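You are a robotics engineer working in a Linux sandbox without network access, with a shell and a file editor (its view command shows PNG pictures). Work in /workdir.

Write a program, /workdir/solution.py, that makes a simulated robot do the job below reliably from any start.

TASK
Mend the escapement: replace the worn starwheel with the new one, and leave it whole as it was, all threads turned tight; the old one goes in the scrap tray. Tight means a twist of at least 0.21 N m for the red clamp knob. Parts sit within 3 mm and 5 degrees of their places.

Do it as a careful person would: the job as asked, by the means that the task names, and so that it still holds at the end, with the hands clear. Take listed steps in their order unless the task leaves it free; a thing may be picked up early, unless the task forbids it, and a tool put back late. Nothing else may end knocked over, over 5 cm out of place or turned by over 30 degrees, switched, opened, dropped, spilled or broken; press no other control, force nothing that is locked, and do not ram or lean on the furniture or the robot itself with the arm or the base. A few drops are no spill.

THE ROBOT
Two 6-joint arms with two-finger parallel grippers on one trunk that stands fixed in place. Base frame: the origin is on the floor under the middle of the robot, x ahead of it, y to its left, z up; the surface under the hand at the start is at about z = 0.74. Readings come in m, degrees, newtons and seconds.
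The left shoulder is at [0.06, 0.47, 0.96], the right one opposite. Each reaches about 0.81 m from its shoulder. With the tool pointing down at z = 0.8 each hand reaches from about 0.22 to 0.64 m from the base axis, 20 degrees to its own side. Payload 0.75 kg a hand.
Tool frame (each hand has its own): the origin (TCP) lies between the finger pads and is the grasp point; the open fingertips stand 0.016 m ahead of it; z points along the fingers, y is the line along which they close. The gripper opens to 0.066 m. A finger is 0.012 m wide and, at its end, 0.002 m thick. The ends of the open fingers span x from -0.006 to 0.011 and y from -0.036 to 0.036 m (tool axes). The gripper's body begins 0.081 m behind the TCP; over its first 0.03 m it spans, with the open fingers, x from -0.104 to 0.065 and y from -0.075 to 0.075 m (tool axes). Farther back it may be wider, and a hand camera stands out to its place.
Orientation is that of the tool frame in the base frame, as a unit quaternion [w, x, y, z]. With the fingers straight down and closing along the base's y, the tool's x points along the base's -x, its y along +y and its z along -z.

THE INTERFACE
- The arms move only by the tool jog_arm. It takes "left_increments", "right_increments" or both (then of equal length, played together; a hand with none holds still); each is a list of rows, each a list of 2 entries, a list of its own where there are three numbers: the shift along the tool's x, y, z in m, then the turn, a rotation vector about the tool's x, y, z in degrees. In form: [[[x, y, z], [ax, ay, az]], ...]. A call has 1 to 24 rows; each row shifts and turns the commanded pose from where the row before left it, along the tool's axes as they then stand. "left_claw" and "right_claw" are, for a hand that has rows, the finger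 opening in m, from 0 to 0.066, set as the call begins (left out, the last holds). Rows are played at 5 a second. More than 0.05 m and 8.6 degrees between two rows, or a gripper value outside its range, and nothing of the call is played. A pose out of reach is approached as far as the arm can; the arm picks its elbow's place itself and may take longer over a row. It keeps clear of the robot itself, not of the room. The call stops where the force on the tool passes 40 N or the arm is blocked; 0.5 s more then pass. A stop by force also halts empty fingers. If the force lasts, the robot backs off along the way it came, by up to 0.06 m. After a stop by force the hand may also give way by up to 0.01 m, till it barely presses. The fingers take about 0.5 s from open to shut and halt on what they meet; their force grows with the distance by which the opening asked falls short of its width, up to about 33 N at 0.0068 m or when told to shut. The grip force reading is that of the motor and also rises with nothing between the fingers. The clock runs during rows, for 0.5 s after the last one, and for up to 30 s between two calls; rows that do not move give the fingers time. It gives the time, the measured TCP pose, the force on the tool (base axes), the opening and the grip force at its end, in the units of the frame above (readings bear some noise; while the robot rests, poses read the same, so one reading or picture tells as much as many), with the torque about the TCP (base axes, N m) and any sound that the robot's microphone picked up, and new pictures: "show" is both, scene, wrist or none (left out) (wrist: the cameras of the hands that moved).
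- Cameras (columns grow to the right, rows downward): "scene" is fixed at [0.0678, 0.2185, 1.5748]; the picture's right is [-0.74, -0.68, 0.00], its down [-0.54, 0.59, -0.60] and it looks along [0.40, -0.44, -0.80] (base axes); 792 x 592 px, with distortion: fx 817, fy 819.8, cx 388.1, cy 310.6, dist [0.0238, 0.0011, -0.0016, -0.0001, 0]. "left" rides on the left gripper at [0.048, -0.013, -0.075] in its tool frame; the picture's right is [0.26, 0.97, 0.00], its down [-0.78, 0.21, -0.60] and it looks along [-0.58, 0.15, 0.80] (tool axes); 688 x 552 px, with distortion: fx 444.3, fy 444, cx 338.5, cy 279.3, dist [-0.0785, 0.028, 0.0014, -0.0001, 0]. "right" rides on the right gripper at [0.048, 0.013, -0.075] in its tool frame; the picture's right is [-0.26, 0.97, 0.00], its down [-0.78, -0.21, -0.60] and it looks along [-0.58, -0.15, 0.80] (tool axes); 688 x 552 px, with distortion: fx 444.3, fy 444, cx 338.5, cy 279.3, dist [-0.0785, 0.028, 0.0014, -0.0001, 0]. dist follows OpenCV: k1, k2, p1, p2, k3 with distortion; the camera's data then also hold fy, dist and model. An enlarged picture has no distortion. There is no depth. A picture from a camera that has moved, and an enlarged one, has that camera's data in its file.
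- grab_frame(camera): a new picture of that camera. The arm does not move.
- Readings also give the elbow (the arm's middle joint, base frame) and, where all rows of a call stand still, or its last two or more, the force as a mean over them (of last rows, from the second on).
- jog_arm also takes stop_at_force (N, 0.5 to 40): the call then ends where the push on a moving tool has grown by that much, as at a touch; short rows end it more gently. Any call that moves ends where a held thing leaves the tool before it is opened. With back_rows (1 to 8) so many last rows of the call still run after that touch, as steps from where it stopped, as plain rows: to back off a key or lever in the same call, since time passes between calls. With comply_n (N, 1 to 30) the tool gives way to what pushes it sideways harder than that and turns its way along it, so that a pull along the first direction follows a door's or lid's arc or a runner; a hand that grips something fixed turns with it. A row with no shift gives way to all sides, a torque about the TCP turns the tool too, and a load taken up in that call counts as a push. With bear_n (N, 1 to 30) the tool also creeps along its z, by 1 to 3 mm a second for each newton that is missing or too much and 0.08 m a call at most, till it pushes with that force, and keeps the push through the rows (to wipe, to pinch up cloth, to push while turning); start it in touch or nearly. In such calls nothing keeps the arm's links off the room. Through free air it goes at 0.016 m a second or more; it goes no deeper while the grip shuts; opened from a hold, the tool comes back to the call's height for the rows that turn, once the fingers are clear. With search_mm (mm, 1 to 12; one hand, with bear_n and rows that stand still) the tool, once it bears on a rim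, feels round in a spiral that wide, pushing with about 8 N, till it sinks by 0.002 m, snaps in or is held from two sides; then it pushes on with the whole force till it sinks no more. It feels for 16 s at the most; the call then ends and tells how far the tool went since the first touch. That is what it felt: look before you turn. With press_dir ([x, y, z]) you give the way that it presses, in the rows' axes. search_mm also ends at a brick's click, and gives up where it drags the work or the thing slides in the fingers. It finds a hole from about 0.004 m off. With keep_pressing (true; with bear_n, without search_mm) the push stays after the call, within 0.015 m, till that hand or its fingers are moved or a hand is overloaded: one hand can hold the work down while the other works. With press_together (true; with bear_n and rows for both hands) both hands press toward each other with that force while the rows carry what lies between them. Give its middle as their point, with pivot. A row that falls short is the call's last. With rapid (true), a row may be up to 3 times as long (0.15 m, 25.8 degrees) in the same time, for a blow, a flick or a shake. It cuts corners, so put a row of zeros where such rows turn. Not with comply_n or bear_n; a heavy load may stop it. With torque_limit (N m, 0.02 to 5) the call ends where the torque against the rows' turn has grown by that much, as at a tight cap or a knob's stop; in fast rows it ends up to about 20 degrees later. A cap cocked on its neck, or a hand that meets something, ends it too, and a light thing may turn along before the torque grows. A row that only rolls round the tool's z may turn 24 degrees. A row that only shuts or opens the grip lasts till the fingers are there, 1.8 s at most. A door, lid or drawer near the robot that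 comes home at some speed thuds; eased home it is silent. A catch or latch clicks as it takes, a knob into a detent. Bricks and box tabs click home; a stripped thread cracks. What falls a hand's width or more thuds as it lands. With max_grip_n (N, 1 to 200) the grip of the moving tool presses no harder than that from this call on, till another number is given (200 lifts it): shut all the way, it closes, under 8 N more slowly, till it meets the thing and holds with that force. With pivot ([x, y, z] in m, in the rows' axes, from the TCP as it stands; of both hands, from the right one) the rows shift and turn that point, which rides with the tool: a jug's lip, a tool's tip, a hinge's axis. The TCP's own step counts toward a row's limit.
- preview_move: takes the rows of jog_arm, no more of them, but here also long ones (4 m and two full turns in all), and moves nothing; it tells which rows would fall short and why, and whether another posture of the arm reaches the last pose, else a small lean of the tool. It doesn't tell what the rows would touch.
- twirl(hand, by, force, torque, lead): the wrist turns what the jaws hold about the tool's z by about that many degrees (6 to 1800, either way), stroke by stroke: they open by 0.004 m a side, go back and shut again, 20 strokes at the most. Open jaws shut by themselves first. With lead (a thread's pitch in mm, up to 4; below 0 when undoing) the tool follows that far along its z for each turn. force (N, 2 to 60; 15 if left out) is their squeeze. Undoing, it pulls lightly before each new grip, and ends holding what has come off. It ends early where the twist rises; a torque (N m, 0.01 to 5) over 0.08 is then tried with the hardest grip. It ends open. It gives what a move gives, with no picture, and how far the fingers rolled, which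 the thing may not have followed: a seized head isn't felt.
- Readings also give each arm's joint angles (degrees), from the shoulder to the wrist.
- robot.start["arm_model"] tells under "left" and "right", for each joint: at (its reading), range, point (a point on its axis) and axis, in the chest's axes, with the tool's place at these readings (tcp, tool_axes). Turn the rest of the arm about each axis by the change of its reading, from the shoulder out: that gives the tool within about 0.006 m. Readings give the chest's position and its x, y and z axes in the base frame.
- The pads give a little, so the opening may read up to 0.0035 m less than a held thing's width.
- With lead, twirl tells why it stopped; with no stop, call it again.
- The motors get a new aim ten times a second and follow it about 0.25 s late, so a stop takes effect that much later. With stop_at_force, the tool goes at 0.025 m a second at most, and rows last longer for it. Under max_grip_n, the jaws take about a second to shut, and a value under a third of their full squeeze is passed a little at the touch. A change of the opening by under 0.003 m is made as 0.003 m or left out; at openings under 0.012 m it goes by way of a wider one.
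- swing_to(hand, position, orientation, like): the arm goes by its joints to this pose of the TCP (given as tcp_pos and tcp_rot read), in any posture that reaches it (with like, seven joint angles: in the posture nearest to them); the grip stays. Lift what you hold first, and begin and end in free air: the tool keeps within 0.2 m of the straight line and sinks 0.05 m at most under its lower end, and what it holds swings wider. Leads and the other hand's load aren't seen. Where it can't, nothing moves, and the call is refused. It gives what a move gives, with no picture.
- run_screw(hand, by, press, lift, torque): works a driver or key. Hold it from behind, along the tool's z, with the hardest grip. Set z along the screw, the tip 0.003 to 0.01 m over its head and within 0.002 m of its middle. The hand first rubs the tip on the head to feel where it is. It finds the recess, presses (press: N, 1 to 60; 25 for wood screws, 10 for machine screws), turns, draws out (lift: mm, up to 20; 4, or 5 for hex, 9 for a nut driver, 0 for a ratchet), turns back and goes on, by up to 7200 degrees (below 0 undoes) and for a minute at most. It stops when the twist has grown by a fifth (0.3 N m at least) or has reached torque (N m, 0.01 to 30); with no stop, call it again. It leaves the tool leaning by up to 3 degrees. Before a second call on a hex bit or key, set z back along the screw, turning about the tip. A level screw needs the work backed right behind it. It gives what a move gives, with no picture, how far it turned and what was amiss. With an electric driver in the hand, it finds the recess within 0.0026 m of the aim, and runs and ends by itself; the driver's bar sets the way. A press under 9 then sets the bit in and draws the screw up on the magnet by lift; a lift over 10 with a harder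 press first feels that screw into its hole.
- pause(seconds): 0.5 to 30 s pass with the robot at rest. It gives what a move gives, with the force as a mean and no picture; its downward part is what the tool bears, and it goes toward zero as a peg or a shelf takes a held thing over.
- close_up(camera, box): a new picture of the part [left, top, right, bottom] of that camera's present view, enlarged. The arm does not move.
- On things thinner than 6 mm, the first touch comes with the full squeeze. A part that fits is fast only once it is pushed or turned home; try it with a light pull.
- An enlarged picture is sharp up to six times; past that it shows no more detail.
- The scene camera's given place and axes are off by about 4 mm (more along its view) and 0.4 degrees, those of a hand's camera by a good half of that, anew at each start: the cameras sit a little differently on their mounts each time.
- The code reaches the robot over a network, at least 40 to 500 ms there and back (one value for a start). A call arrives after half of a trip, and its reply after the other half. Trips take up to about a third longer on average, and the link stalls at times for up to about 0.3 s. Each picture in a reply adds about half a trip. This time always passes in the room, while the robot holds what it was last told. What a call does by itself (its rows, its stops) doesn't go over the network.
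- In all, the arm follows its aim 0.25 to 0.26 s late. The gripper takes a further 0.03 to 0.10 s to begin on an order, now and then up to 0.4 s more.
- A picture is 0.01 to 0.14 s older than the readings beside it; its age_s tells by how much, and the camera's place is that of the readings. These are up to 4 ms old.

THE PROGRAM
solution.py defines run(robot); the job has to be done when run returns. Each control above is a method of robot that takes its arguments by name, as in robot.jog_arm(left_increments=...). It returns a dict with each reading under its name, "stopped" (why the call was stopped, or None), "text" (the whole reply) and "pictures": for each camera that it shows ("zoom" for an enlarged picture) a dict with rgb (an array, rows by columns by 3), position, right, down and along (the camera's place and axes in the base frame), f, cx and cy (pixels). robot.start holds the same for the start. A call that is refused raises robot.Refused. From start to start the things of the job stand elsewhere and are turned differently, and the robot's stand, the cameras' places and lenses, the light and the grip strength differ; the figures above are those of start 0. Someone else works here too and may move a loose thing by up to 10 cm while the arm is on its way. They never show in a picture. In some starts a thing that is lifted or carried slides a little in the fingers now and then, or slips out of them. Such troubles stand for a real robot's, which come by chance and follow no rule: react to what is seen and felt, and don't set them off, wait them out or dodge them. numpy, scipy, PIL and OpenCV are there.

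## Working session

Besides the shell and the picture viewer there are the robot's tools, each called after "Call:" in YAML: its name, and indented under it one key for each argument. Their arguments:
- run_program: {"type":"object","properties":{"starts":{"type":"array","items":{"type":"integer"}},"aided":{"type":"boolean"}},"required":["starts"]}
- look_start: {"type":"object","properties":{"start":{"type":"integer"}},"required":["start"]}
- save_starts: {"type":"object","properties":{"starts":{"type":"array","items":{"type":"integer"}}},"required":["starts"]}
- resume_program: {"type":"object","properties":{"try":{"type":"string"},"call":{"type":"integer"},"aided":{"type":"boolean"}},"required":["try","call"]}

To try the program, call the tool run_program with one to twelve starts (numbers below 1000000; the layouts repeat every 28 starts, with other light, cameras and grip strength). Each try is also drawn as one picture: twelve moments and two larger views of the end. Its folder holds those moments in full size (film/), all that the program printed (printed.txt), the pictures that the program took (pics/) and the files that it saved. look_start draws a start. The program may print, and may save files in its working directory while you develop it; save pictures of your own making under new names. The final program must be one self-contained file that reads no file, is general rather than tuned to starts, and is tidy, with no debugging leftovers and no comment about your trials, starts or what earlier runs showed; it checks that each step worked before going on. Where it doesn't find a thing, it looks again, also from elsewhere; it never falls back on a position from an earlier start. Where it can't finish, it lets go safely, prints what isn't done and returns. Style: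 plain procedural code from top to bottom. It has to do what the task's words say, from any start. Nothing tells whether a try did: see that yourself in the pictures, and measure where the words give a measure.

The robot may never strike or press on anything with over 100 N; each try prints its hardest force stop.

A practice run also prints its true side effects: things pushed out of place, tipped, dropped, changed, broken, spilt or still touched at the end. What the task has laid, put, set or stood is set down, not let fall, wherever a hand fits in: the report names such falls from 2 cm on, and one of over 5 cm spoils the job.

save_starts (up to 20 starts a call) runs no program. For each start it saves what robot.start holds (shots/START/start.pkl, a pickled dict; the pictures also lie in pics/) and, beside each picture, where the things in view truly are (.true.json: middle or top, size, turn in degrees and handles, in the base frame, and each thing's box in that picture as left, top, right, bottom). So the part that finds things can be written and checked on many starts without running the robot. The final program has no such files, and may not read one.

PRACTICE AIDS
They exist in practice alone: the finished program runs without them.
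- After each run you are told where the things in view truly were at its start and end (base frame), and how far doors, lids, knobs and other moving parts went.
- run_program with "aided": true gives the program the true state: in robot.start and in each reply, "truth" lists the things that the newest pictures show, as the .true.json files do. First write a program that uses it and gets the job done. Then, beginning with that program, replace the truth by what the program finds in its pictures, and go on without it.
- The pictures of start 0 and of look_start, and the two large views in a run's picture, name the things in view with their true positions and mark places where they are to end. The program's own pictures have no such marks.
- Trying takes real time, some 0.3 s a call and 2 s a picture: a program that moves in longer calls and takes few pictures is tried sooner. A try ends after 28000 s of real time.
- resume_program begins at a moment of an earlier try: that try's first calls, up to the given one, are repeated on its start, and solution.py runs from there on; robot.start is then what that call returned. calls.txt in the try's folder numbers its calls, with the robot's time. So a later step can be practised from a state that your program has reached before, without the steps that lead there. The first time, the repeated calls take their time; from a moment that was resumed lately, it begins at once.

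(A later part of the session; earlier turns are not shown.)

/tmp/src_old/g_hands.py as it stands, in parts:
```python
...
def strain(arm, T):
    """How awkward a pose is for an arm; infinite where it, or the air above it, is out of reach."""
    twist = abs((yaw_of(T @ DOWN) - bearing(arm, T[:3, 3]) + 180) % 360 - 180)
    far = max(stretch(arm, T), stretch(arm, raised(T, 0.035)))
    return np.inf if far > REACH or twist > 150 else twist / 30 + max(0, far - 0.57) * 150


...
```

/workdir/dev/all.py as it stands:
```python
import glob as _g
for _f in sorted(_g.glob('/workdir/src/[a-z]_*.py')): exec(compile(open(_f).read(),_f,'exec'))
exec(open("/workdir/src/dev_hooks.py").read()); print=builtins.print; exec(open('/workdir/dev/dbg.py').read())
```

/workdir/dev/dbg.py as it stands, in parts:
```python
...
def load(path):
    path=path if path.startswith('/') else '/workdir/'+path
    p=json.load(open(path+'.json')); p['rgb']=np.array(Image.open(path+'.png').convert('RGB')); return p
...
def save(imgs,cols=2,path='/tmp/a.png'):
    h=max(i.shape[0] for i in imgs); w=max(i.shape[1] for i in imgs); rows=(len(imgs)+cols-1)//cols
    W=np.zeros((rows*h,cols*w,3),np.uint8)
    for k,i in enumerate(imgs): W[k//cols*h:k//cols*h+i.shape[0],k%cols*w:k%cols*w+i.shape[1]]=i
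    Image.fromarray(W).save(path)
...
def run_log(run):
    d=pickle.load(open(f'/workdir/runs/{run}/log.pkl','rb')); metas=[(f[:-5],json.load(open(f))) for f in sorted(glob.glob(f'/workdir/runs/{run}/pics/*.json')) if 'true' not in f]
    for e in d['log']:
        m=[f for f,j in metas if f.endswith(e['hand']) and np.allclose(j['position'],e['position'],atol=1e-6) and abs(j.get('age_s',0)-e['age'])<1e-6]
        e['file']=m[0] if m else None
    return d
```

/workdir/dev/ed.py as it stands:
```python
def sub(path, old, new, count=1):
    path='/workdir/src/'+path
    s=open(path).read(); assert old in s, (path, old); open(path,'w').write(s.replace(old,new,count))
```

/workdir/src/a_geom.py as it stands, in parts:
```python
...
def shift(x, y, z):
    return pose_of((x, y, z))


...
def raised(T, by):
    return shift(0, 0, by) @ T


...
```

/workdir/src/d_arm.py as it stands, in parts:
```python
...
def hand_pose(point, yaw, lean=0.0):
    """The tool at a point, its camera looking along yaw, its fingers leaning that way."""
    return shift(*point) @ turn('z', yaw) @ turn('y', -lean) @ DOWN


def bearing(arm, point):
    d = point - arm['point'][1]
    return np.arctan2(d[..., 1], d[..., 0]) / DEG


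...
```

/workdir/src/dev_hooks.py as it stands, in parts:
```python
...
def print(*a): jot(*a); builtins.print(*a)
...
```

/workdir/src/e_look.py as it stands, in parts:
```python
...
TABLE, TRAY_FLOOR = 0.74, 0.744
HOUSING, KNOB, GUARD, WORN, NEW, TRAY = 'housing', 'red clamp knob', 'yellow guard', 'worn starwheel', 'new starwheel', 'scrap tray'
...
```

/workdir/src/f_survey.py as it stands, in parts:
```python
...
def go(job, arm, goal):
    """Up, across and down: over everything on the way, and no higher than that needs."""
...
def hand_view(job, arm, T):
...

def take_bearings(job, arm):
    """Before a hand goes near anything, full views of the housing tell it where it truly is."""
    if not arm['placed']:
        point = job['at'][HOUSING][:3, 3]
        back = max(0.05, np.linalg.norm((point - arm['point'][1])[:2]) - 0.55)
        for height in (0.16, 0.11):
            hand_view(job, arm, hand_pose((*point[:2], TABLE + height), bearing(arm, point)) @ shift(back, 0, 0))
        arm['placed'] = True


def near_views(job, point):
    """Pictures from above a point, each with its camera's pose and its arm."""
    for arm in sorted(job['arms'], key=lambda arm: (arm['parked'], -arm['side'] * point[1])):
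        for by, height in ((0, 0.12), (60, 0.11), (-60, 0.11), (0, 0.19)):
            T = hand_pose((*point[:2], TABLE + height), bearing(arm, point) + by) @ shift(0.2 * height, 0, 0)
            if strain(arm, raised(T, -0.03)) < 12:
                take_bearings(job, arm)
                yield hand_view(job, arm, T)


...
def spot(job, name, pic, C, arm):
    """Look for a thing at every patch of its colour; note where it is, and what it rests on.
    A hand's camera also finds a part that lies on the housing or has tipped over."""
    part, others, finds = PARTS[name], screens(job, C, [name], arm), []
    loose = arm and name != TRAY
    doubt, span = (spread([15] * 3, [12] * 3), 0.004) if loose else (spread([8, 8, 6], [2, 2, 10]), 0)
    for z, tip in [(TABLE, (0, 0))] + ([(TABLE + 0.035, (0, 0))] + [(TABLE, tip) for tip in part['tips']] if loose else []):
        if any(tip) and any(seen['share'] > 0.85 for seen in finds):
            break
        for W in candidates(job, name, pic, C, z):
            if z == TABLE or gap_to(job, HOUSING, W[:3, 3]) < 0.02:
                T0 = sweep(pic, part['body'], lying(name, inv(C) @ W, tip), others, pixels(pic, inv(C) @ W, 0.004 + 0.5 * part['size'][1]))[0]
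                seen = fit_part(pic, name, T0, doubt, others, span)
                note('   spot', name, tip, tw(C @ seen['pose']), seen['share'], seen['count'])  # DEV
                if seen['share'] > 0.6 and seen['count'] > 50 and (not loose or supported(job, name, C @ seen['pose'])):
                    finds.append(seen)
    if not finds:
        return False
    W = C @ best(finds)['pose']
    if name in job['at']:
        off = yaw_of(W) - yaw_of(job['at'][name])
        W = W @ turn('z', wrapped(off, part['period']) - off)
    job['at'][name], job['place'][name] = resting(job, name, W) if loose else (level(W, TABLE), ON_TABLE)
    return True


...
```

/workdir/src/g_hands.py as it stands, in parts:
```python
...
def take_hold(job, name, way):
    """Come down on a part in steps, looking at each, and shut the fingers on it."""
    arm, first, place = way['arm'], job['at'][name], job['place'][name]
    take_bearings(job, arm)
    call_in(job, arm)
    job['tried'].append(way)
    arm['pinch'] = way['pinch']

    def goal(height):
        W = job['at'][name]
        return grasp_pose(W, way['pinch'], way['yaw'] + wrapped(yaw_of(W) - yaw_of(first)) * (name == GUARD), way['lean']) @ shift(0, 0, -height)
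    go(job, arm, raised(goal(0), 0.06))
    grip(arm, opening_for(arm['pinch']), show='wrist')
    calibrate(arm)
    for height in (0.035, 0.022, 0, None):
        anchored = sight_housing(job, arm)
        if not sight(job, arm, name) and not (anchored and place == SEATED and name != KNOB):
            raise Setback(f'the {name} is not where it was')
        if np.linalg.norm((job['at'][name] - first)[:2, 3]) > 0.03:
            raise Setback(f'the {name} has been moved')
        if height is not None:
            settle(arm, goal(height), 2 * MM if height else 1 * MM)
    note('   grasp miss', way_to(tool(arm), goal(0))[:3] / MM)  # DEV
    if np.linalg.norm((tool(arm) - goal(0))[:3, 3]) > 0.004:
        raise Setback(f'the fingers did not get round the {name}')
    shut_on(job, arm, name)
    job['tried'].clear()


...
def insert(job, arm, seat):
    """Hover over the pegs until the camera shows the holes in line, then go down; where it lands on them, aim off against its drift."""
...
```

Call:
run_program:
  starts: [57,59,61,64,65,72,73,79,80,83]
  aided: true

```text
start 57: the program ran to its end; ended at 282 s after 121 calls; force stops 0; side effects: none; picture: runs/029_start57/film.png
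truly, at the start (base frame, m): new starwheel middle [0.228, 0.185, 0.755], turned 125.0 degrees; yellow guard middle [0.39, 0.02, 0.779], turned -90.0 degrees; red clamp knob middle [0.39, -0.024, 0.797], turned -90.0 degrees; worn starwheel middle [0.39, 0.02, 0.781], turned -90.0 degrees; scrap top [0.462, -0.189, 0.744], turned -111.0 degrees; scrap tray middle [0.462, -0.189, 0.754], turned -111.0 degrees; leaflet middle [0.683, -0.144, 0.873], turned -91.0 degrees; blue gripper unit middle [0.479, -0.465, 0.765], turned 98.0 degrees
truly, at the end (base frame, m): new starwheel middle [0.228, 0.185, 0.755], turned 125.0 degrees; yellow guard middle [0.39, 0.02, 0.78], turned -90.0 degrees; red clamp knob middle [0.382, -0.102, 0.752], turned -149.0 degrees; worn starwheel middle [0.39, 0.02, 0.781], turned -90.0 degrees; scrap top [0.462, -0.189, 0.744], turned -111.0 degrees; blue gripper unit middle [0.479, -0.465, 0.765], turned 98.0 degrees; scrap tray middle [0.462, -0.189, 0.754], turned -111.0 degrees; blue gripper unit middle [0.481, -0.565, 0.765], turned -82.0 degrees; black star knob middle [0.57, -0.465, 0.75], turned -90.0 degrees
Trying again: test drop of the red clamp knob.
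Stopped: the red clamp knob was not found.
Not done: the worn starwheel is not in the tray.
Not done: the new starwheel is not on the housing.
Not done: the red clamp knob is not tight on the housing.

start 59: the program ran to its end; ended at 779 s after 337 calls; force stops 5, the hardest at 44 N; side effects: none; picture: runs/029_start59/film.png
truly, at the start (base frame, m): new starwheel middle [0.234, 0.065, 0.755], turned -160.0 degrees; yellow guard middle [0.39, -0.03, 0.779], turned -90.0 degrees; red clamp knob middle [0.39, -0.074, 0.797], turned -90.0 degrees; worn starwheel middle [0.39, -0.03, 0.781], turned -90.0 degrees; scrap top [0.374, -0.21, 0.744], turned -108.0 degrees; scrap tray middle [0.374, -0.21, 0.754], turned -108.0 degrees
truly, at the end (base frame, m): yellow guard middle [0.39, -0.03, 0.78], turned -90.0 degrees; red clamp knob middle [0.266, -0.07, 0.754], turned 68.0 degrees; worn starwheel middle [0.39, -0.03, 0.781], turned -90.0 degrees; scrap top [0.374, -0.21, 0.744], turned -108.0 degrees; scrap tray middle [0.374, -0.21, 0.754], turned -108.0 degrees; blue gripper unit middle [0.479, -0.515, 0.765], turned 98.0 degrees; blue gripper unit middle [0.481, -0.616, 0.765], turned -82.0 degrees; black star knob middle [0.57, -0.515, 0.75], turned -90.0 degrees
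Trying again: test drop of the red clamp knob.
Trying again: the red clamp knob is not where it was.
Trying again: the fingers did not get round the red clamp knob.
Trying again: the fingers did not get round the red clamp knob.
Trying again: the fingers did not get round the red clamp knob.
Trying again: the red clamp knob is not where it was.
Trying again: the fingers did not get round the red clamp knob.
Trying again: the red clamp knob is not where it was.
Trying again: the fingers did not get round the red clamp knob.
Trying again: the red clamp knob is not where it was.
Trying again: the red clamp knob is not where it was.
Trying again: the red clamp knob is not where it was.
Stopped: the red clamp knob could not be put on the table.
Not done: the worn starwheel is not in the tray.
Not done: the new starwheel is not on the housing.
Not done: the red clamp knob is not tight on the housing.

start 61: the program ran to its end; ended at 831 s after 484 calls; force stops 0; side effects: none; picture: runs/029_start61/film.png
truly, at the start (base frame, m): new starwheel middle [0.385, 0.174, 0.755], turned 128.0 degrees; yellow guard middle [0.44, 0.02, 0.779], turned -90.0 degrees; red clamp knob middle [0.44, -0.024, 0.797], turned -90.0 degrees; worn starwheel middle [0.44, 0.02, 0.781], turned -90.0 degrees; scrap top [0.497, -0.174, 0.744], turned -82.0 degrees; scrap tray middle [0.497, -0.174, 0.754], turned -82.0 degrees; blue gripper unit middle [0.529, -0.465, 0.765], turned 98.0 degrees
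truly, at the end (base frame, m): new starwheel middle [0.44, 0.02, 0.781], turned 91.0 degrees; yellow guard middle [0.44, 0.02, 0.779], turned -90.0 degrees; red clamp knob middle [0.44, -0.024, 0.797], turned 94.0 degrees; worn starwheel middle [0.497, -0.173, 0.759], turned -114.0 degrees; scrap top [0.497, -0.174, 0.744], turned -82.0 degrees; blue gripper unit middle [0.529, -0.465, 0.765], turned 98.0 degrees; scrap tray middle [0.497, -0.174, 0.754], turned -82.0 degrees; blue gripper unit middle [0.531, -0.566, 0.765], turned -82.0 degrees
Trying again: test drop of the red clamp knob.
Trying again: test drop of the red clamp knob.
Trying again: test drop of the worn starwheel.
Trying again: test drop of the new starwheel.
Trying again: test drop of the new starwheel.
The red clamp knob was turned tight with 0.38 N m.
The escapement is mended.

start 64: the program ran to its end; ended at 822 s after 503 calls; force stops 0; side effects: none; picture: runs/029_start64/film.png
truly, at the start (base frame, m): new starwheel middle [0.457, 0.286, 0.755], turned 156.0 degrees; yellow guard middle [0.49, 0.12, 0.779], turned -90.0 degrees; red clamp knob middle [0.49, 0.076, 0.797], turned -90.0 degrees; worn starwheel middle [0.49, 0.12, 0.781], turned -90.0 degrees; scrap top [0.556, -0.119, 0.744], turned -83.0 degrees; scrap tray middle [0.556, -0.119, 0.754], turned -83.0 degrees; blue gripper unit middle [0.579, -0.365, 0.765], turned 98.0 degrees
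truly, at the end (base frame, m): new starwheel middle [0.49, 0.12, 0.781], turned -180.0 degrees; yellow guard middle [0.491, 0.119, 0.779], turned -90.0 degrees; red clamp knob middle [0.49, 0.076, 0.797], turned 53.0 degrees; worn starwheel middle [0.562, -0.116, 0.759], turned -129.0 degrees; scrap top [0.556, -0.119, 0.744], turned -83.0 degrees; blue gripper unit middle [0.579, -0.365, 0.765], turned 98.0 degrees; blue gripper unit middle [0.581, -0.466, 0.765], turned -82.0 degrees; scrap tray middle [0.556, -0.119, 0.754], turned -83.0 degrees
Trying again: test drop of the red clamp knob.
Trying again: test drop of the red clamp knob.
Trying again: test drop of the worn starwheel.
Trying again: test drop of the new starwheel.
Trying again: test drop of the new starwheel.
The red clamp knob was turned tight with 0.39 N m.
The escapement is mended.

start 65: the program ran to its end; ended at 521 s after 266 calls; force stops 0; side effects: none; picture: runs/029_start65/film.png
truly, at the start (base frame, m): new starwheel middle [0.405, 0.264, 0.755], turned -126.0 degrees; yellow guard middle [0.39, 0.12, 0.779], turned -90.0 degrees; red clamp knob middle [0.39, 0.076, 0.797], turned -90.0 degrees; worn starwheel middle [0.39, 0.12, 0.781], turned -90.0 degrees; scrap top [0.511, -0.072, 0.744], turned -91.0 degrees; scrap tray middle [0.511, -0.072, 0.754], turned -91.0 degrees; leaflet middle [0.692, -0.011, 0.873], turned -86.0 degrees; blue gripper unit middle [0.479, -0.365, 0.765], turned 98.0 degrees
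truly, at the end (base frame, m): new starwheel middle [0.388, 0.12, 0.793], turned 126.0 degrees; yellow guard middle [0.281, 0.111, 0.746], turned -88.0 degrees; red clamp knob middle [0.357, 0.238, 0.752], turned 43.0 degrees; worn starwheel middle [0.511, -0.071, 0.759], turned -121.0 degrees; scrap top [0.511, -0.072, 0.744], turned -91.0 degrees; blue gripper unit middle [0.479, -0.365, 0.765], turned 98.0 degrees; blue gripper unit middle [0.481, -0.465, 0.765], turned -82.0 degrees; black star knob middle [0.57, -0.365, 0.75], turned -90.0 degrees; red clamp bar middle [0.57, -0.46, 0.746], turned -95.0 degrees; scrap tray middle [0.511, -0.072, 0.754], turned -91.0 degrees
Trying again: test drop of the red clamp knob.
Trying again: test drop of the worn starwheel.
Trying again: test drop of the new starwheel.
Trying again: test drop of the new starwheel.
Stopped: the new starwheel was not found.
Not done: the new starwheel is not on the housing.
Not done: the yellow guard is not on the housing.
Not done: the red clamp knob is not tight on the housing.

start 72: the program ran to its end; ended at 946 s after 484 calls; force stops 0; side effects: none; picture: runs/029_start72/film.png
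truly, at the start (base frame, m): new starwheel middle [0.51, 0.25, 0.755], turned 35.0 degrees; yellow guard middle [0.44, 0.07, 0.779], turned -90.0 degrees; red clamp knob middle [0.44, 0.026, 0.797], turned -90.0 degrees; worn starwheel middle [0.44, 0.07, 0.781], turned -90.0 degrees; scrap top [0.498, -0.157, 0.744], turned -78.0 degrees; scrap tray middle [0.498, -0.157, 0.754], turned -78.0 degrees
truly, at the end (base frame, m): new starwheel middle [0.44, 0.07, 0.781], turned 0.0 degrees; yellow guard middle [0.44, 0.069, 0.78], turned -90.0 degrees; red clamp knob middle [0.231, 0.016, 0.752], turned 15.0 degrees; worn starwheel middle [0.498, -0.156, 0.759], turned -123.0 degrees; scrap top [0.498, -0.157, 0.744], turned -78.0 degrees; blue gripper unit middle [0.529, -0.415, 0.765], turned 98.0 degrees; scrap tray middle [0.498, -0.157, 0.754], turned -78.0 degrees; blue gripper unit middle [0.531, -0.516, 0.765], turned -82.0 degrees; black star knob middle [0.62, -0.415, 0.75], turned -90.0 degrees
Trying again: test drop of the red clamp knob.
Trying again: test drop of the worn starwheel.
Trying again: test drop of the new starwheel.
Trying again: test drop of the new starwheel.
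Trying again: the red clamp knob is not where it was.
Trying again: the red clamp knob is not where it was.
Trying again: the red clamp knob is not where it was.
Trying again: the red clamp knob is not where it was.
Trying again: the red clamp knob is not where it was.
Trying again: the red clamp knob is not where it was.
Trying again: the red clamp knob is not where it was.
Trying again: the red clamp knob is not where it was.
Trying again: the red clamp knob is not where it was.
Trying again: the red clamp knob is not where it was.
Trying again: the red clamp knob is not where it was.
Trying again: the red clamp knob is not where it was.
Stopped: the red clamp knob could not be put on the housing.
Not done: the red clamp knob is not tight on the housing.

start 73: the program ran to its end; ended at 324 s after 146 calls; force stops 0; side effects: es knob on the floor; picture: runs/029_start73/film.png
truly, at the start (base frame, m): new starwheel middle [0.292, -0.052, 0.755], turned 155.0 degrees; yellow guard middle [0.34, 0.07, 0.779], turned -90.0 degrees; red clamp knob middle [0.34, 0.026, 0.797], turned -90.0 degrees; worn starwheel middle [0.34, 0.07, 0.781], turned -90.0 degrees; scrap top [0.453, -0.097, 0.744], turned -62.0 degrees; scrap tray middle [0.453, -0.097, 0.754], turned -62.0 degrees; blue gripper unit middle [0.429, -0.415, 0.765], turned 98.0 degrees; leaflet middle [0.666, -0.022, 0.873], turned -90.0 degrees; black star knob middle [0.52, -0.415, 0.75], turned -90.0 degrees
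truly, at the end (base frame, m): new starwheel middle [0.292, -0.052, 0.755], turned 155.0 degrees; yellow guard middle [0.34, 0.07, 0.78], turned -90.0 degrees; worn starwheel middle [0.34, 0.07, 0.781], turned -90.0 degrees; scrap top [0.453, -0.097, 0.744], turned -62.0 degrees; blue gripper unit middle [0.429, -0.415, 0.765], turned 98.0 degrees; blue gripper unit middle [0.431, -0.516, 0.765], turned -82.0 degrees; black star knob middle [0.52, -0.415, 0.75], turned -90.0 degrees; scrap tray middle [0.453, -0.097, 0.754], turned -62.0 degrees; red clamp bar middle [0.52, -0.51, 0.746], turned -95.0 degrees
Trying again: test drop of the red clamp knob.
Trying again: the red clamp knob is not where it was.
Stopped: the red clamp knob was not found.
Not done: the worn starwheel is not in the tray.
Not done: the new starwheel is not on the housing.
Not done: the red clamp knob is not tight on the housing.

start 79: the program ran to its end; ended at 569 s after 295 calls; force stops 0; side effects: none; picture: runs/029_start79/film.png
truly, at the start (base frame, m): new starwheel middle [0.285, 0.152, 0.755], turned 157.0 degrees; yellow guard middle [0.44, 0.12, 0.779], turned -90.0 degrees; red clamp knob middle [0.44, 0.076, 0.797], turned -90.0 degrees; worn starwheel middle [0.44, 0.12, 0.781], turned -90.0 degrees; scrap top [0.457, -0.082, 0.744], turned -122.0 degrees; scrap tray middle [0.457, -0.082, 0.754], turned -122.0 degrees; blue gripper unit middle [0.529, -0.365, 0.765], turned 98.0 degrees
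truly, at the end (base frame, m): new starwheel middle [0.306, 0.154, 0.758], turned -92.0 degrees; yellow guard middle [0.401, 0.291, 0.746], turned -90.0 degrees; red clamp knob middle [0.348, 0.091, 0.752], turned 55.0 degrees; worn starwheel middle [0.459, -0.078, 0.759], turned -136.0 degrees; scrap top [0.457, -0.082, 0.744], turned -122.0 degrees; blue gripper unit middle [0.529, -0.365, 0.765], turned 98.0 degrees; blue gripper unit middle [0.531, -0.465, 0.765], turned -82.0 degrees; scrap tray middle [0.457, -0.082, 0.754], turned -122.0 degrees; black star knob middle [0.62, -0.365, 0.75], turned -90.0 degrees
Trying again: test drop of the red clamp knob.
Trying again: test drop of the worn starwheel.
Trying again: test drop of the new starwheel.
Trying again: test drop of the new starwheel.
Stopped: the new starwheel was not found.
Not done: the new starwheel is not on the housing.
Not done: the yellow guard is not on the housing.
Not done: the red clamp knob is not tight on the housing.

start 80: the program ran to its end; ended at 698 s after 327 calls; force stops 0; side effects: none; picture: runs/029_start80/film.png
truly, at the start (base frame, m): new starwheel middle [0.432, 0.117, 0.755], turned 150.0 degrees; yellow guard middle [0.34, -0.03, 0.779], turned -90.0 degrees; red clamp knob middle [0.34, -0.074, 0.797], turned -90.0 degrees; worn starwheel middle [0.34, -0.03, 0.781], turned -90.0 degrees; scrap top [0.342, -0.261, 0.744], turned -65.0 degrees; scrap tray middle [0.342, -0.261, 0.754], turned -65.0 degrees; blue gripper unit middle [0.429, -0.515, 0.765], turned 98.0 degrees; leaflet middle [0.658, -0.162, 0.873], turned -100.0 degrees; black star knob middle [0.52, -0.515, 0.75], turned -90.0 degrees; blue gripper unit middle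 [0.431, -0.616, 0.765], turned -82.0 degrees; red clamp bar middle [0.52, -0.61, 0.746], turned -95.0 degrees
truly, at the end (base frame, m): new starwheel middle [0.432, 0.117, 0.755], turned 150.0 degrees; yellow guard middle [0.243, -0.047, 0.746], turned -86.0 degrees; red clamp knob middle [0.519, -0.101, 0.752], turned 150.0 degrees; worn starwheel middle [0.333, -0.146, 0.758], turned 75.0 degrees; scrap top [0.342, -0.261, 0.744], turned -65.0 degrees; scrap tray middle [0.342, -0.261, 0.754], turned -65.0 degrees; blue gripper unit middle [0.429, -0.515, 0.765], turned 98.0 degrees; blue gripper unit middle [0.431, -0.616, 0.765], turned -82.0 degrees; black star knob middle [0.52, -0.515, 0.75], turned -90.0 degrees
Trying again: test drop of the red clamp knob.
Trying again: test drop of the red clamp knob.
Trying again: something slipped out of the right hand.
Trying again: something slipped out of the right hand.
Trying again: test drop of the worn starwheel.
Trying again: the worn starwheel is not where it was.
Trying again: the worn starwheel is not where it was.
Stopped: the worn starwheel was not found.
Not done: the worn starwheel is not in the tray.
Not done: the new starwheel is not on the housing.
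Not done: the yellow guard is not on the housing.
Not done: the red clamp knob is not tight on the housing.

start 83: the program ran to its end; ended at 714 s after 393 calls; force stops 0; side effects: none; picture: runs/029_start83/film.png
truly, at the start (base frame, m): new starwheel middle [0.551, 0.061, 0.755], turned 156.0 degrees; yellow guard middle [0.44, -0.03, 0.779], turned -90.0 degrees; red clamp knob middle [0.44, -0.074, 0.797], turned -90.0 degrees; worn starwheel middle [0.44, -0.03, 0.781], turned -90.0 degrees; scrap top [0.5, -0.207, 0.744], turned -61.0 degrees; scrap tray middle [0.5, -0.207, 0.754], turned -61.0 degrees; blue gripper unit middle [0.529, -0.515, 0.765], turned 98.0 degrees; black star knob middle [0.62, -0.515, 0.75], turned -90.0 degrees
truly, at the end (base frame, m): new starwheel middle [0.515, 0.03, 0.76], turned 165.0 degrees; yellow guard middle [0.326, -0.031, 0.746], turned -90.0 degrees; red clamp knob middle [0.4, -0.183, 0.752], turned 15.0 degrees; worn starwheel middle [0.502, -0.205, 0.759], turned -106.0 degrees; scrap top [0.5, -0.207, 0.744], turned -61.0 degrees; scrap tray middle [0.5, -0.207, 0.754], turned -61.0 degrees; blue gripper unit middle [0.529, -0.515, 0.765], turned 98.0 degrees
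Trying again: test drop of the red clamp knob.
Trying again: test drop of the worn starwheel.
Trying again: test drop of the new starwheel.
Trying again: the new starwheel is not where it was.
Trying again: the new starwheel is not where it was.
Trying again: the new starwheel is not where it was.
Trying again: the new starwheel is not where it was.
Trying again: the new starwheel is not where it was.
Trying again: the new starwheel is not where it was.
Trying again: the new starwheel is not where it was.
Trying again: the new starwheel is not where it was.
Trying again: the new starwheel is not where it was.
Trying again: the new starwheel is not where it was.
Trying again: the new starwheel is not where it was.
Stopped: the new starwheel could not be put on the housing.
Not done: the new starwheel is not on the housing.
Not done: the yellow guard is not on the housing.
Not done: the red clamp knob is not tight on the housing.
```

```bash
cd /workdir && python - <<'EOF'
import glob,re,pickle,collections
n=0; C=collections.Counter()
for d in sorted(glob.glob('runs/0[12]*')):
    f=d+'/notes.txt'
    try: L=open(f).read().split('\n')
    except: 
        try: L=open(d+'/printed.txt').read().split('\n')
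        except: continue
    n+=1; last=''
    for l in L:
        if l.startswith('PLAN'): plan=l[:50]
        if l.startswith('=====') and 'setback' not in l: last=l[6:45]
        if 'Trying again' in l and ('slipped' in l or 'no longer' in l): print(d[5:],'|',last,'|',plan,'|',l[14:60])
print(n)
EOF
cat dev/slides.py
```

```text
013_start14 | yellow guard held call 146 housing:388, | PLAN yellow guard on the table right 90.183 0 [270 | something slipped out of the right hand.
013_start7 | yellow guard held call 195 housing:389, | PLAN yellow guard on the housing right 91.282 0 [3 | something slipped out of the right hand.
014_start19 | red clamp knob on the table call 72 hou | PLAN yellow guard on the table right 90.269 0 [ 32 | something slipped out of the right hand.
014_start19 | yellow guard held call 107 housing:439, | PLAN yellow guard on the table right 92.465 0 [ 32 | something slipped out of the right hand.
014_start20 | yellow guard held call 111 housing:442, | PLAN yellow guard on the table right 90.183 0 [ 32 | something slipped out of the right hand.
014_start20 | new starwheel on the housing call 239 h | PLAN yellow guard on the housing right 90.007 0 [4 | something slipped out of the right hand.
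014_start6 | recovered call 106 housing:444,18,740,- | PLAN yellow guard on the table left -90.018 0 [400 | something slipped out of the left hand.
023_start43 | worn starwheel held call 124 housing:39 | PLAN worn starwheel on the table left -45.0 10 [ 2 | something slipped out of the left hand.
023_start46 | yellow guard held call 96 housing:441,- | PLAN yellow guard on the table right 89.83 0 [ 320 | something slipped out of the right hand.
024_start55 | yellow guard held call 206 housing:443, | PLAN yellow guard on the housing right 90.587 0 [4 | something slipped out of the right hand.
024_start58 | red clamp knob on the table call 80 hou | PLAN yellow guard on the table right 89.479 0 [ 32 | something slipped out of the right hand.
025_start72 | yellow guard held call 220 housing:435, | PLAN yellow guard on the housing left -90.0 0 [435 | something slipped out of the left hand.
025_start73 | yellow guard held call 99 housing:337,6 | PLAN yellow guard on the table left -90.03 0 [370. | something slipped out of the left hand.
026_start78 | red clamp knob on the table call 81 hou | PLAN yellow guard on the table right 89.754 0 [ 32 | something slipped out of the right hand.
026_start78 | yellow guard held call 229 housing:439, | PLAN yellow guard on the housing right 92.536 0 [4 | something slipped out of the right hand.
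027_start77 | yellow guard held call 136 housing:446, | PLAN yellow guard on the table left -89.192 0 0 2. | something slipped out of the left hand.
027_start78 | yellow guard held call 237 housing:439, | PLAN yellow guard on the housing right 84.108 0 0  | something slipped out of the right hand.
027_start83 | yellow guard held call 133 housing:437, | PLAN yellow guard on the table right 30.494 0 -0.0 | something slipped out of the right hand.
029_start80 | red clamp knob on the table call 139 ho | PLAN yellow guard on the table right 90.14 0 0 1.0 | something slipped out of the right hand.
029_start80 | yellow guard held call 180 housing:341, | PLAN yellow guard on the table right 89.471 0 0 1. | something slipped out of the right hand.
124
import sys,glob,pickle
exec(open('/workdir/dev/all.py').read())
for r in sorted(sum([glob.glob(f'/workdir/runs/{a}*') for a in sys.argv[1:]],[])):
    try: d=pickle.load(open(r+'/log.pkl','rb'))
    except Exception: continue
    out=[]
    for e in d['log']:
        if e['name'].startswith('held'):
            H=e['mount']@e['seen']['pose']; v=H[:3,3]-e['hold'][:3,3]; a=np.linalg.norm(to_twist(inv(e['hold'])@H)[3:5])/DEG
            if np.linalg.norm(v)>1.6*MM or a>4: out.append((e['time'],f"{e['name'].split()[1]} {np.round(v/MM,1).tolist()} {a:.0f}d{'' if e['good'] else ' BAD'}"))
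    for c in d['calls']:
        if c['stopped'] and 'left the tool' in c['stopped']: out.append((c['time'],'OUT '+str(c['load']).split()[0]))
    if out: print(r.split('/')[-1],'; '.join(f'{t} {s}' for t,s in sorted(out)[:9]))
```

```bash
cd /workdir && python dev/slides.py 021 022 023 024 025 | cut -c1-260
```

```text
021_start1 314.4 new [1.1, -0.2, -1.3] 2d
021_start19 426.8 red [0.6, 0.1, 3.0] 2d
021_start20 516.8 red [0.8, 0.1, 0.5] 4d
021_start26 177.4 red [0.6, 0.2, 3.0] 4d; 517.9 red [1.3, -0.1, 0.5] 5d
021_start6 235.1 yellow [0.3, -0.0, 3.8] 2d
022_start31 308.3 new [1.1, 0.4, -1.2] 1d
022_start32 141.5 red [-0.0, -2.0, -0.1] 1d
022_start33 538.9 red [1.1, 0.1, 0.2] 4d
023_start40 471.9 red [1.1, 0.1, 0.4] 4d
023_start43 276.8 OUT worn
023_start44 496.9 red [0.8, 0.5, 0.4] 4d
023_start46 178.3 OUT yellow
023_start48 461.3 red [1.3, -0.1, 0.5] 5d
023_start49 254.5 yellow [-0.2, 0.0, -4.2] 0d
023_start50 507.8 red [1.5, -0.4, 2.2] 9d
024_start54 280.8 new [0.0, -0.0, 7.2] 0d; 407.3 red [1.4, 0.5, 7.0] 5d
024_start55 351.2 OUT yellow
024_start58 189.4 OUT yellow
024_start61 190.7 yellow [0.4, -0.0, 4.9] 2d; 226.1 worn [2.0, -0.0, 6.0] 2d; 422.1 red [0.8, -0.0, 0.6] 4d
025_start67 430.4 red [0.9, -0.1, 0.3] 4d
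025_start72 437.5 OUT yellow
025_start73 180.3 OUT yellow; 222.5 yellow [1.1, -0.0, 4.2] 0d
```

```bash
cd /workdir && for s in 72 83; do echo "#### $s"; grep -vE "miss |mount" runs/029_start$s/notes.txt | cut -c1-150 | tail -24; done; echo "### 65"; grep -vE "miss |mount" runs/029_start65/notes.txt | grep -A22 "^DROP new" | tail -23 | cut -c1-150
```

```text
#### 72
   spot red clamp knob (0, 0) [227.83  19.99 734.58   0.41  -0.25   3.41] 0.675 85
===== recovered call 459 housing:435,67,740,-0 scrap:491,-159,740,102 red:228,20,740,75 worn:492,-157,744,-33 new:436,67,766,1 yellow:436,67,774,-0
   spot scrap tray (0, 0) [ 491.97 -162.28  740.53    0.26    0.46  101.9 ] 0.989 187
   spot red clamp knob (0, 0) [227.93  20.04 734.65   0.34  -0.35   3.42] 0.698 88
PLAN red clamp knob on the housing left 0.0 0 0 16.3 [435.1   23.19 785.     0.     0.    -0.21]
   see 900.5 housing [-0.57  0.46 -0.22  0.    0.13 -0.13] 0.87 629 
   see 903.6 housing [-0.31 -0.3   0.21  0.07 -0.04  0.  ] 0.93 545 
   see 909.0 housing [ 0.88 -0.3   0.28 -0.08 -0.11  0.04] 0.82 461 
   see 909.0 red clamp knob [-7.14  1.4   0.06  0.02  0.01 -3.3 ] 0.35 40 BAD
Trying again: the red clamp knob is not where it was.
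===== setback call 468 housing:435,67,740,-0 scrap:491,-159,740,102 red:228,20,740,75 worn:492,-157,744,-33 new:436,67,766,1 yellow:436,67,774,-0
   spot red clamp knob (0, 0) [227.91  20.06 734.6    0.39  -0.32   3.53] 0.69 87
===== recovered call 472 housing:435,67,740,-0 scrap:491,-159,740,102 red:228,20,740,76 worn:492,-157,744,-33 new:436,67,766,1 yellow:436,67,774,-0
   spot scrap tray (0, 0) [ 491.96 -162.25  740.52    0.24    0.44  101.89] 0.989 187
   spot red clamp knob (0, 0) [227.83  19.96 734.58   0.4   -0.27   3.28] 0.69 87
PLAN red clamp knob on the table right 0.0 0 0 9.5 [280.    70.   740.     0.     0.    -0.21]
   see 928.7 housing [-0.52  1.15  0.79  0.1  -0.12  0.06] 0.91 624 
   see 931.8 housing [ 0.59 -0.2   0.47  0.03  0.01 -0.06] 0.87 608 
   see 937.4 housing [ 0.06 -0.66 -0.97 -0.14  0.1   0.02] 0.8 312 
   see 937.4 red clamp knob [-6.65  1.3   0.   -0.    0.02 -4.85] 0.32 35 BAD
Trying again: the red clamp knob is not where it was.
===== setback call 481 housing:435,67,740,-0 scrap:491,-159,740,102 red:228,20,740,76 worn:492,-157,744,-33 new:436,67,766,1 yellow:436,67,774,-0
Stopped: the red clamp knob could not be put on the housing.
Not done: the red clamp knob is not tight on the housing.
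#### 83
Trying again: the new starwheel is not where it was.
===== setback call 377 housing:437,-29,740,-0 scrap:494,-207,740,118 red:395,-184,740,-40 yellow:322,-29,740,-0 worn:497,-204,744,-17 new:515,30,740,6
   spot new starwheel (0, 0) [514.86  30.02 744.78   1.1    0.94  66.82] 0.648 111
   spot new starwheel (0, 0) [ 751.89 -152.85  729.3    -1.1     0.83    7.83] 0.272 49
===== recovered call 381 housing:437,-29,740,-0 scrap:494,-207,740,118 red:395,-184,740,-40 yellow:322,-29,740,-0 worn:497,-204,744,-17 new:515,30,740
   spot scrap tray (0, 0) [ 494.23 -212.65  747.12    0.53   -0.06  118.65] 1.0 189
   spot red clamp knob (0, 0) [ 396.37 -182.06  738.41   -0.19   -0.08   26.85] 0.908 118
   spot red clamp knob (0, 0) [ 753.12 -171.41  734.79   -0.14    0.46   11.03] 0.299 38
   spot red clamp knob (0, 0) [753.     8.03 735.35  -0.08   0.42   3.88] 0.485 65
   spot yellow guard (0, 0) [763.4   33.59 739.51  -1.26  -0.97   0.19] 0.228 93
   spot yellow guard (0, 0) [ 763.7  -133.67  735.8    -1.69    1.24   20.11] 0.209 59
   spot new starwheel (0, 0) [514.74  30.11 744.75   1.27   1.09  67.13] 0.657 111
   spot new starwheel (0, 0) [ 749.64 -155.03  727.84   -0.46   -0.15   57.96] 0.235 52
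PLAN new starwheel on the housing left -15.0 15 0 11.9 [437.33 -29.05 766.     0.     0.    -0.49]
   see 700.0 housing [-1.24 -0.2  -0.91  0.1   0.01 -0.19] 0.94 451 
   see 702.5 housing [ 0.39  0.29  0.37  0.   -0.07  0.04] 0.87 400 
   see 706.9 housing [-0.22  0.35  0.06  0.    0.06  0.07] 0.92 45 
   see 706.9 new starwheel [ 2.21 -2.38 -0.08  0.03  0.05  4.5 ] 0.25 37 BAD
Trying again: the new starwheel is not where it was.
===== setback call 390 housing:437,-29,740,-0 scrap:494,-207,740,118 red:395,-184,740,-40 yellow:322,-29,740,-0 worn:497,-204,744,-17 new:515,30,740,6
Stopped: the new starwheel could not be put on the housing.
Not done: the new starwheel is not on the housing.
Not done: the yellow guard is not on the housing.
Not done: the red clamp knob is not tight on the housing.
### 65
DROP new starwheel 0.774 [391.73 156.14 808.08   0.88   0.28  13.01]
Trying again: test drop of the new starwheel.
===== setback call 222 housing:391,121,740,0 scrap:516,-69,740,89 red:357,239,740,-11 yellow:281,111,740,2 worn:516,-68,744,-31
   see 411.0 housing [ 0.6  -0.    0.28 -0.03 -0.22 -0.06] 0.92 362 
   see 413.7 housing [ 0.16  0.01 -0.06 -0.01 -0.11 -0.05] 0.93 252 
   see 418.3 housing [-0.19  0.13 -0.07 -0.02  0.06  0.01] 0.85 255 
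   spot new starwheel (0, 0) [407.41 112.77 740.     0.     0.     0.  ] 0.0 0
   spot new starwheel (0, 0) [403.33 122.24 784.95  -0.15  -5.54  60.83] 0.159 36
   spot new starwheel (0, 25) [408.79 129.81 756.79  25.6   28.82 -41.36] 0.63 40
   spot new starwheel (0, 55) [389.59 118.27 767.61  -9.51  59.2   34.48] 0.398 51
   see 427.6 housing [-0.22 -0.39 -0.03  0.04  0.07  0.02] 0.96 260 
   spot new starwheel (0, 0) [413.68 134.32 740.     0.     0.     0.  ] 0.0 0
   spot new starwheel (0, 0) [403.41 125.71 781.19   0.11   1.67  35.56] 0.209 40
   spot new starwheel (0, 25) [402.32 147.61 752.8    2.94  26.07   3.01] 0.0 0
   spot new starwheel (0, 55) [406.29 131.6  768.15 -49.11  67.04 157.09] 0.24 30
   see 438.6 housing [ 0.77  0.44  0.09 -0.02  0.03  0.07] 0.9 274 
   spot new starwheel (0, 0) [389.76 102.96 740.     0.     0.     0.  ] 0.0 0
   spot new starwheel (0, 0) [395.83 123.29 785.13  -1.93   2.16  94.65] 0.136 29
   spot new starwheel (0, 25) [379.44 113.26 762.76  18.18  10.62 -44.6 ] 0.353 35
   spot new starwheel (0, 55) [389.66 114.76 758.06 -77.65 -14.12 149.6 ] 0.409 27
   see 446.7 housing [-0.16 -0.4   0.47  0.   -0.03 -0.06] 0.96 385 
   spot new starwheel (0, 0) [403.47 114.01 740.     0.     0.     0.  ] 0.0 0
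   spot new starwheel (0, 0) [ 687.96 -203.67  747.2     8.41   11.84    5.2 ] 0.368 71
```

```bash
cd /workdir && python - <<'EOF'
exec(open('/workdir/dev/all.py').read())
ims=[]
for run,t,n in (('029_start65',418.3,NEW),('029_start83',706.9,NEW),('029_start72',909.0,KNOB)):
    d=run_log(run); e=[e for e in d['log'] if abs(e['time']-t)<.06][0]; pic=load(e['file']); ims.append(cv2.resize(pic['rgb'],None,fx=.7,fy=.7,interpolation=cv2.INTER_AREA))
save(ims,3)
EOF
```

```text
(no output)
```

View /tmp/a.png

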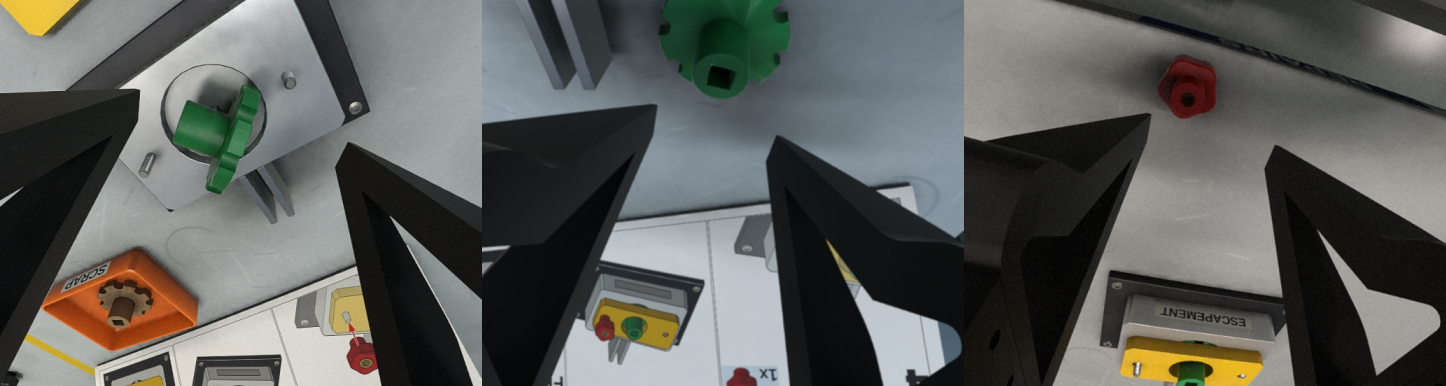

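```bash
cd /workdir && grep -hE "^PLAN" runs/02[79]_*/notes.txt | awk '{ if ($0 ~ / (25|35|45|-25|-35) 0 [0-9.]+ \[/ || $0 ~ /0\.037/) print }' | cut -c1-100 | sort | uniq | head -40; grep -E "^(PLAN|Trying)" runs/027_start83/notes.txt runs/029_start83/notes.txt | grep -A1 "PLAN new" | cut -c1-140 | head -12
cat > /tmp/e5.py <<'EOF'
import sys; sys.path.insert(0,'dev')
from ed import sub
sub('g_hands.py', "go(job, arm, raised(goal(0), 0.06))", "go(job, arm, goal(0.06))")
sub('f_survey.py', '''def take_bearings(job, arm):
    """Before a hand goes near anything, full views of the housing tell it where it truly is."""
    if not arm['placed']:
        point = job['at'][HOUSING][:3, 3]
        back = max(0.05, np.linalg.norm((point - arm['point'][1])[:2]) - 0.55)
        for height in (0.16, 0.11):
            hand_view(job, arm, hand_pose((*point[:2], TABLE + height), bearing(arm, point)) @ shift(back, 0, 0))
''', '''def lookout(arm, point, height, back, by=0):
    """A pose from which the hand's camera sees a point, drawn back further where the point is far."""
    back = max(back, np.linalg.norm((point - arm['point'][1])[:2]) - 0.55)
    return hand_pose((*point[:2], TABLE + height), bearing(arm, point) + by) @ shift(back, 0, 0)


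def take_bearings(job, arm):
    """Before a hand goes near anything, full views of the housing tell it where it truly is."""
    if not arm['placed']:
        for height in (0.16, 0.11):
            hand_view(job, arm, lookout(arm, job['at'][HOUSING][:3, 3], height, 0.05))
''')
sub('f_survey.py', '''            T = hand_pose((*point[:2], TABLE + height), bearing(arm, point) + by) @ shift(0.2 * height, 0, 0)
            if strain(arm, raised(T, -0.03)) < 12:
''', '''            T = lookout(arm, point, height, 0.2 * height, by)
            if strain(arm, raised(T, -0.03)) < 12 and np.linalg.norm((T[:3, 3] - point)[:2]) < 0.16:
''')
sub('f_survey.py', '''    for z, tip in [(TABLE, (0, 0))] + ([(TABLE + 0.035, (0, 0))] + [(TABLE, tip) for tip in part['tips']] if loose else []):
''', '''    for tip, z in product([(0, 0), *part['tips']], (TABLE, TABLE + 0.035)) if loose else [((0, 0), TABLE)]:
''')
EOF
python /tmp/e5.py
```

```text
PLAN red clamp knob on the table left -180.0 45 0 28.6 [310.   -30.   740.     0.     0.    -0.49]
PLAN red clamp knob on the table left -180.0 45 0 31.8 [310.   -30.   740.     0.     0.    -0.49]
PLAN red clamp knob on the table left -45.0 35 0 23.1 [ 330.   -140.    740.      0.      0.     -0.
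PLAN red clamp knob on the table left 0.0 -35 0 31.2 [260.    70.   740.     0.     0.    -0.49]
PLAN red clamp knob on the table right -30.0 45 0 48.9 [340.   170.   740.     0.     0.    -0.06]
PLAN red clamp knob on the table right -30.0 45 0 50.9 [340.   170.   740.     0.     0.    -0.06]
PLAN red clamp knob on the table right -30.0 45 0 52.8 [340.   170.   740.     0.     0.    -0.06]
PLAN red clamp knob on the table right -30.0 45 0 54.6 [340.   170.   740.     0.     0.    -0.06]
PLAN red clamp knob on the table right -30.0 45 0 54.8 [340.   170.   740.     0.     0.    -0.06]
PLAN red clamp knob on the table right -30.0 45 0 56.8 [340.   170.   740.     0.     0.    -0.06]
PLAN red clamp knob on the table right -30.0 45 0 60.7 [340.   170.   740.     0.     0.    -0.06]
PLAN red clamp knob on the table right 0.0 -35 0 28.6 [ 290.   -170.    740.      0.      0.     -0.
PLAN red clamp knob on the table right 0.0 -35 0 28.8 [ 310.   -190.    740.      0.      0.     -0.
PLAN red clamp knob on the table right 0.0 -35 0 30.6 [310.   -80.   740.     0.     0.    -0.49]
PLAN red clamp knob on the table right 0.0 -35 0 32.9 [ 390.   -270.    740.      0.      0.     -0.
PLAN red clamp knob on the table right 0.0 45 0 42.1 [340.   170.   740.     0.     0.    -0.06]
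PLAN red clamp knob on the table right 0.0 45 0 48.5 [340.   170.   740.     0.     0.    -0.06]
PLAN red clamp knob on the table right 0.0 45 0 50.1 [340.   170.   740.     0.     0.    -0.06]
PLAN red clamp knob on the table right 0.0 45 0 52.1 [340.   170.   740.     0.     0.    -0.06]
PLAN red clamp knob on the table right 180.0 45 0 27.5 [310.   -30.   740.     0.     0.    -0.49]
PLAN red clamp knob on the table right 180.0 45 0 29.5 [ 390.   -240.    740.      0.      0.     -0
PLAN red clamp knob on the table right 180.0 45 0 30.8 [310.   -30.   740.     0.     0.    -0.49]
PLAN red clamp knob on the table right 180.0 45 0 33.0 [310.   -30.   740.     0.     0.    -0.49]
PLAN worn starwheel on the table right 45.0 25 0 7.3 [ 320.   -150.    740.      0.      0.     -0.4
PLAN yellow guard on the table left -3.177 0 0.037 7.7 [400.   210.   740.     0.     0.     0.15]
PLAN yellow guard on the table right -0.35 0 -0.037 13.3 [ 320.   -130.    740.      0.      0.     
PLAN yellow guard on the table right 0.823 0 -0.037 7.6 [ 320.   -170.    740.      0.      0.      
PLAN yellow guard on the table right 14.31 0 -0.037 8.5 [ 330.   -180.    740.      0.      0.     -
PLAN yellow guard on the table right 30.494 0 -0.037 8.1 [ 330.   -180.    740.      0.      0.     
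PLAN yellow guard on the table right 5.073 0 -0.037 8.8 [ 320.   -130.    740.      0.      0.      
PLAN yellow guard on the table right 7.342 0 -0.037 8.5 [ 320.   -170.    740.      0.      0.      
runs/027_start83/notes.txt:PLAN new starwheel on the housing left -60.0 15 0 7.6 [437.33 -29.04 766.     0.     0.    -0.49]
runs/027_start83/notes.txt:PLAN yellow guard on the housing right 89.929 0 0 1.4 [437.33 -29.04 774.     0.     0.    -0.49]
--
runs/029_start83/notes.txt:PLAN new starwheel on the housing left -60.0 15 0 7.5 [437.33 -29.05 766.     0.     0.    -0.49]
runs/029_start83/notes.txt:Trying again: test drop of the new starwheel.
runs/029_start83/notes.txt:PLAN new starwheel on the housing left -60.0 15 0 4.5 [437.33 -29.05 766.     0.     0.    -0.49]
runs/029_start83/notes.txt:Trying again: the new starwheel is not where it was.
runs/029_start83/notes.txt:PLAN new starwheel on the housing left -60.0 15 0 6.1 [437.33 -29.05 766.     0.     0.    -0.49]
runs/029_start83/notes.txt:Trying again: the new starwheel is not where it was.
runs/029_start83/notes.txt:PLAN new starwheel on the housing left -15.0 15 0 6.1 [437.33 -29.05 766.     0.     0.    -0.49]
runs/029_start83/notes.txt:Trying again: the new starwheel is not where it was.
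runs/029_start83/notes.txt:PLAN new starwheel on the housing left -60.0 15 0 7.9 [437.33 -29.05 766.     0.     0.    -0.49]
```

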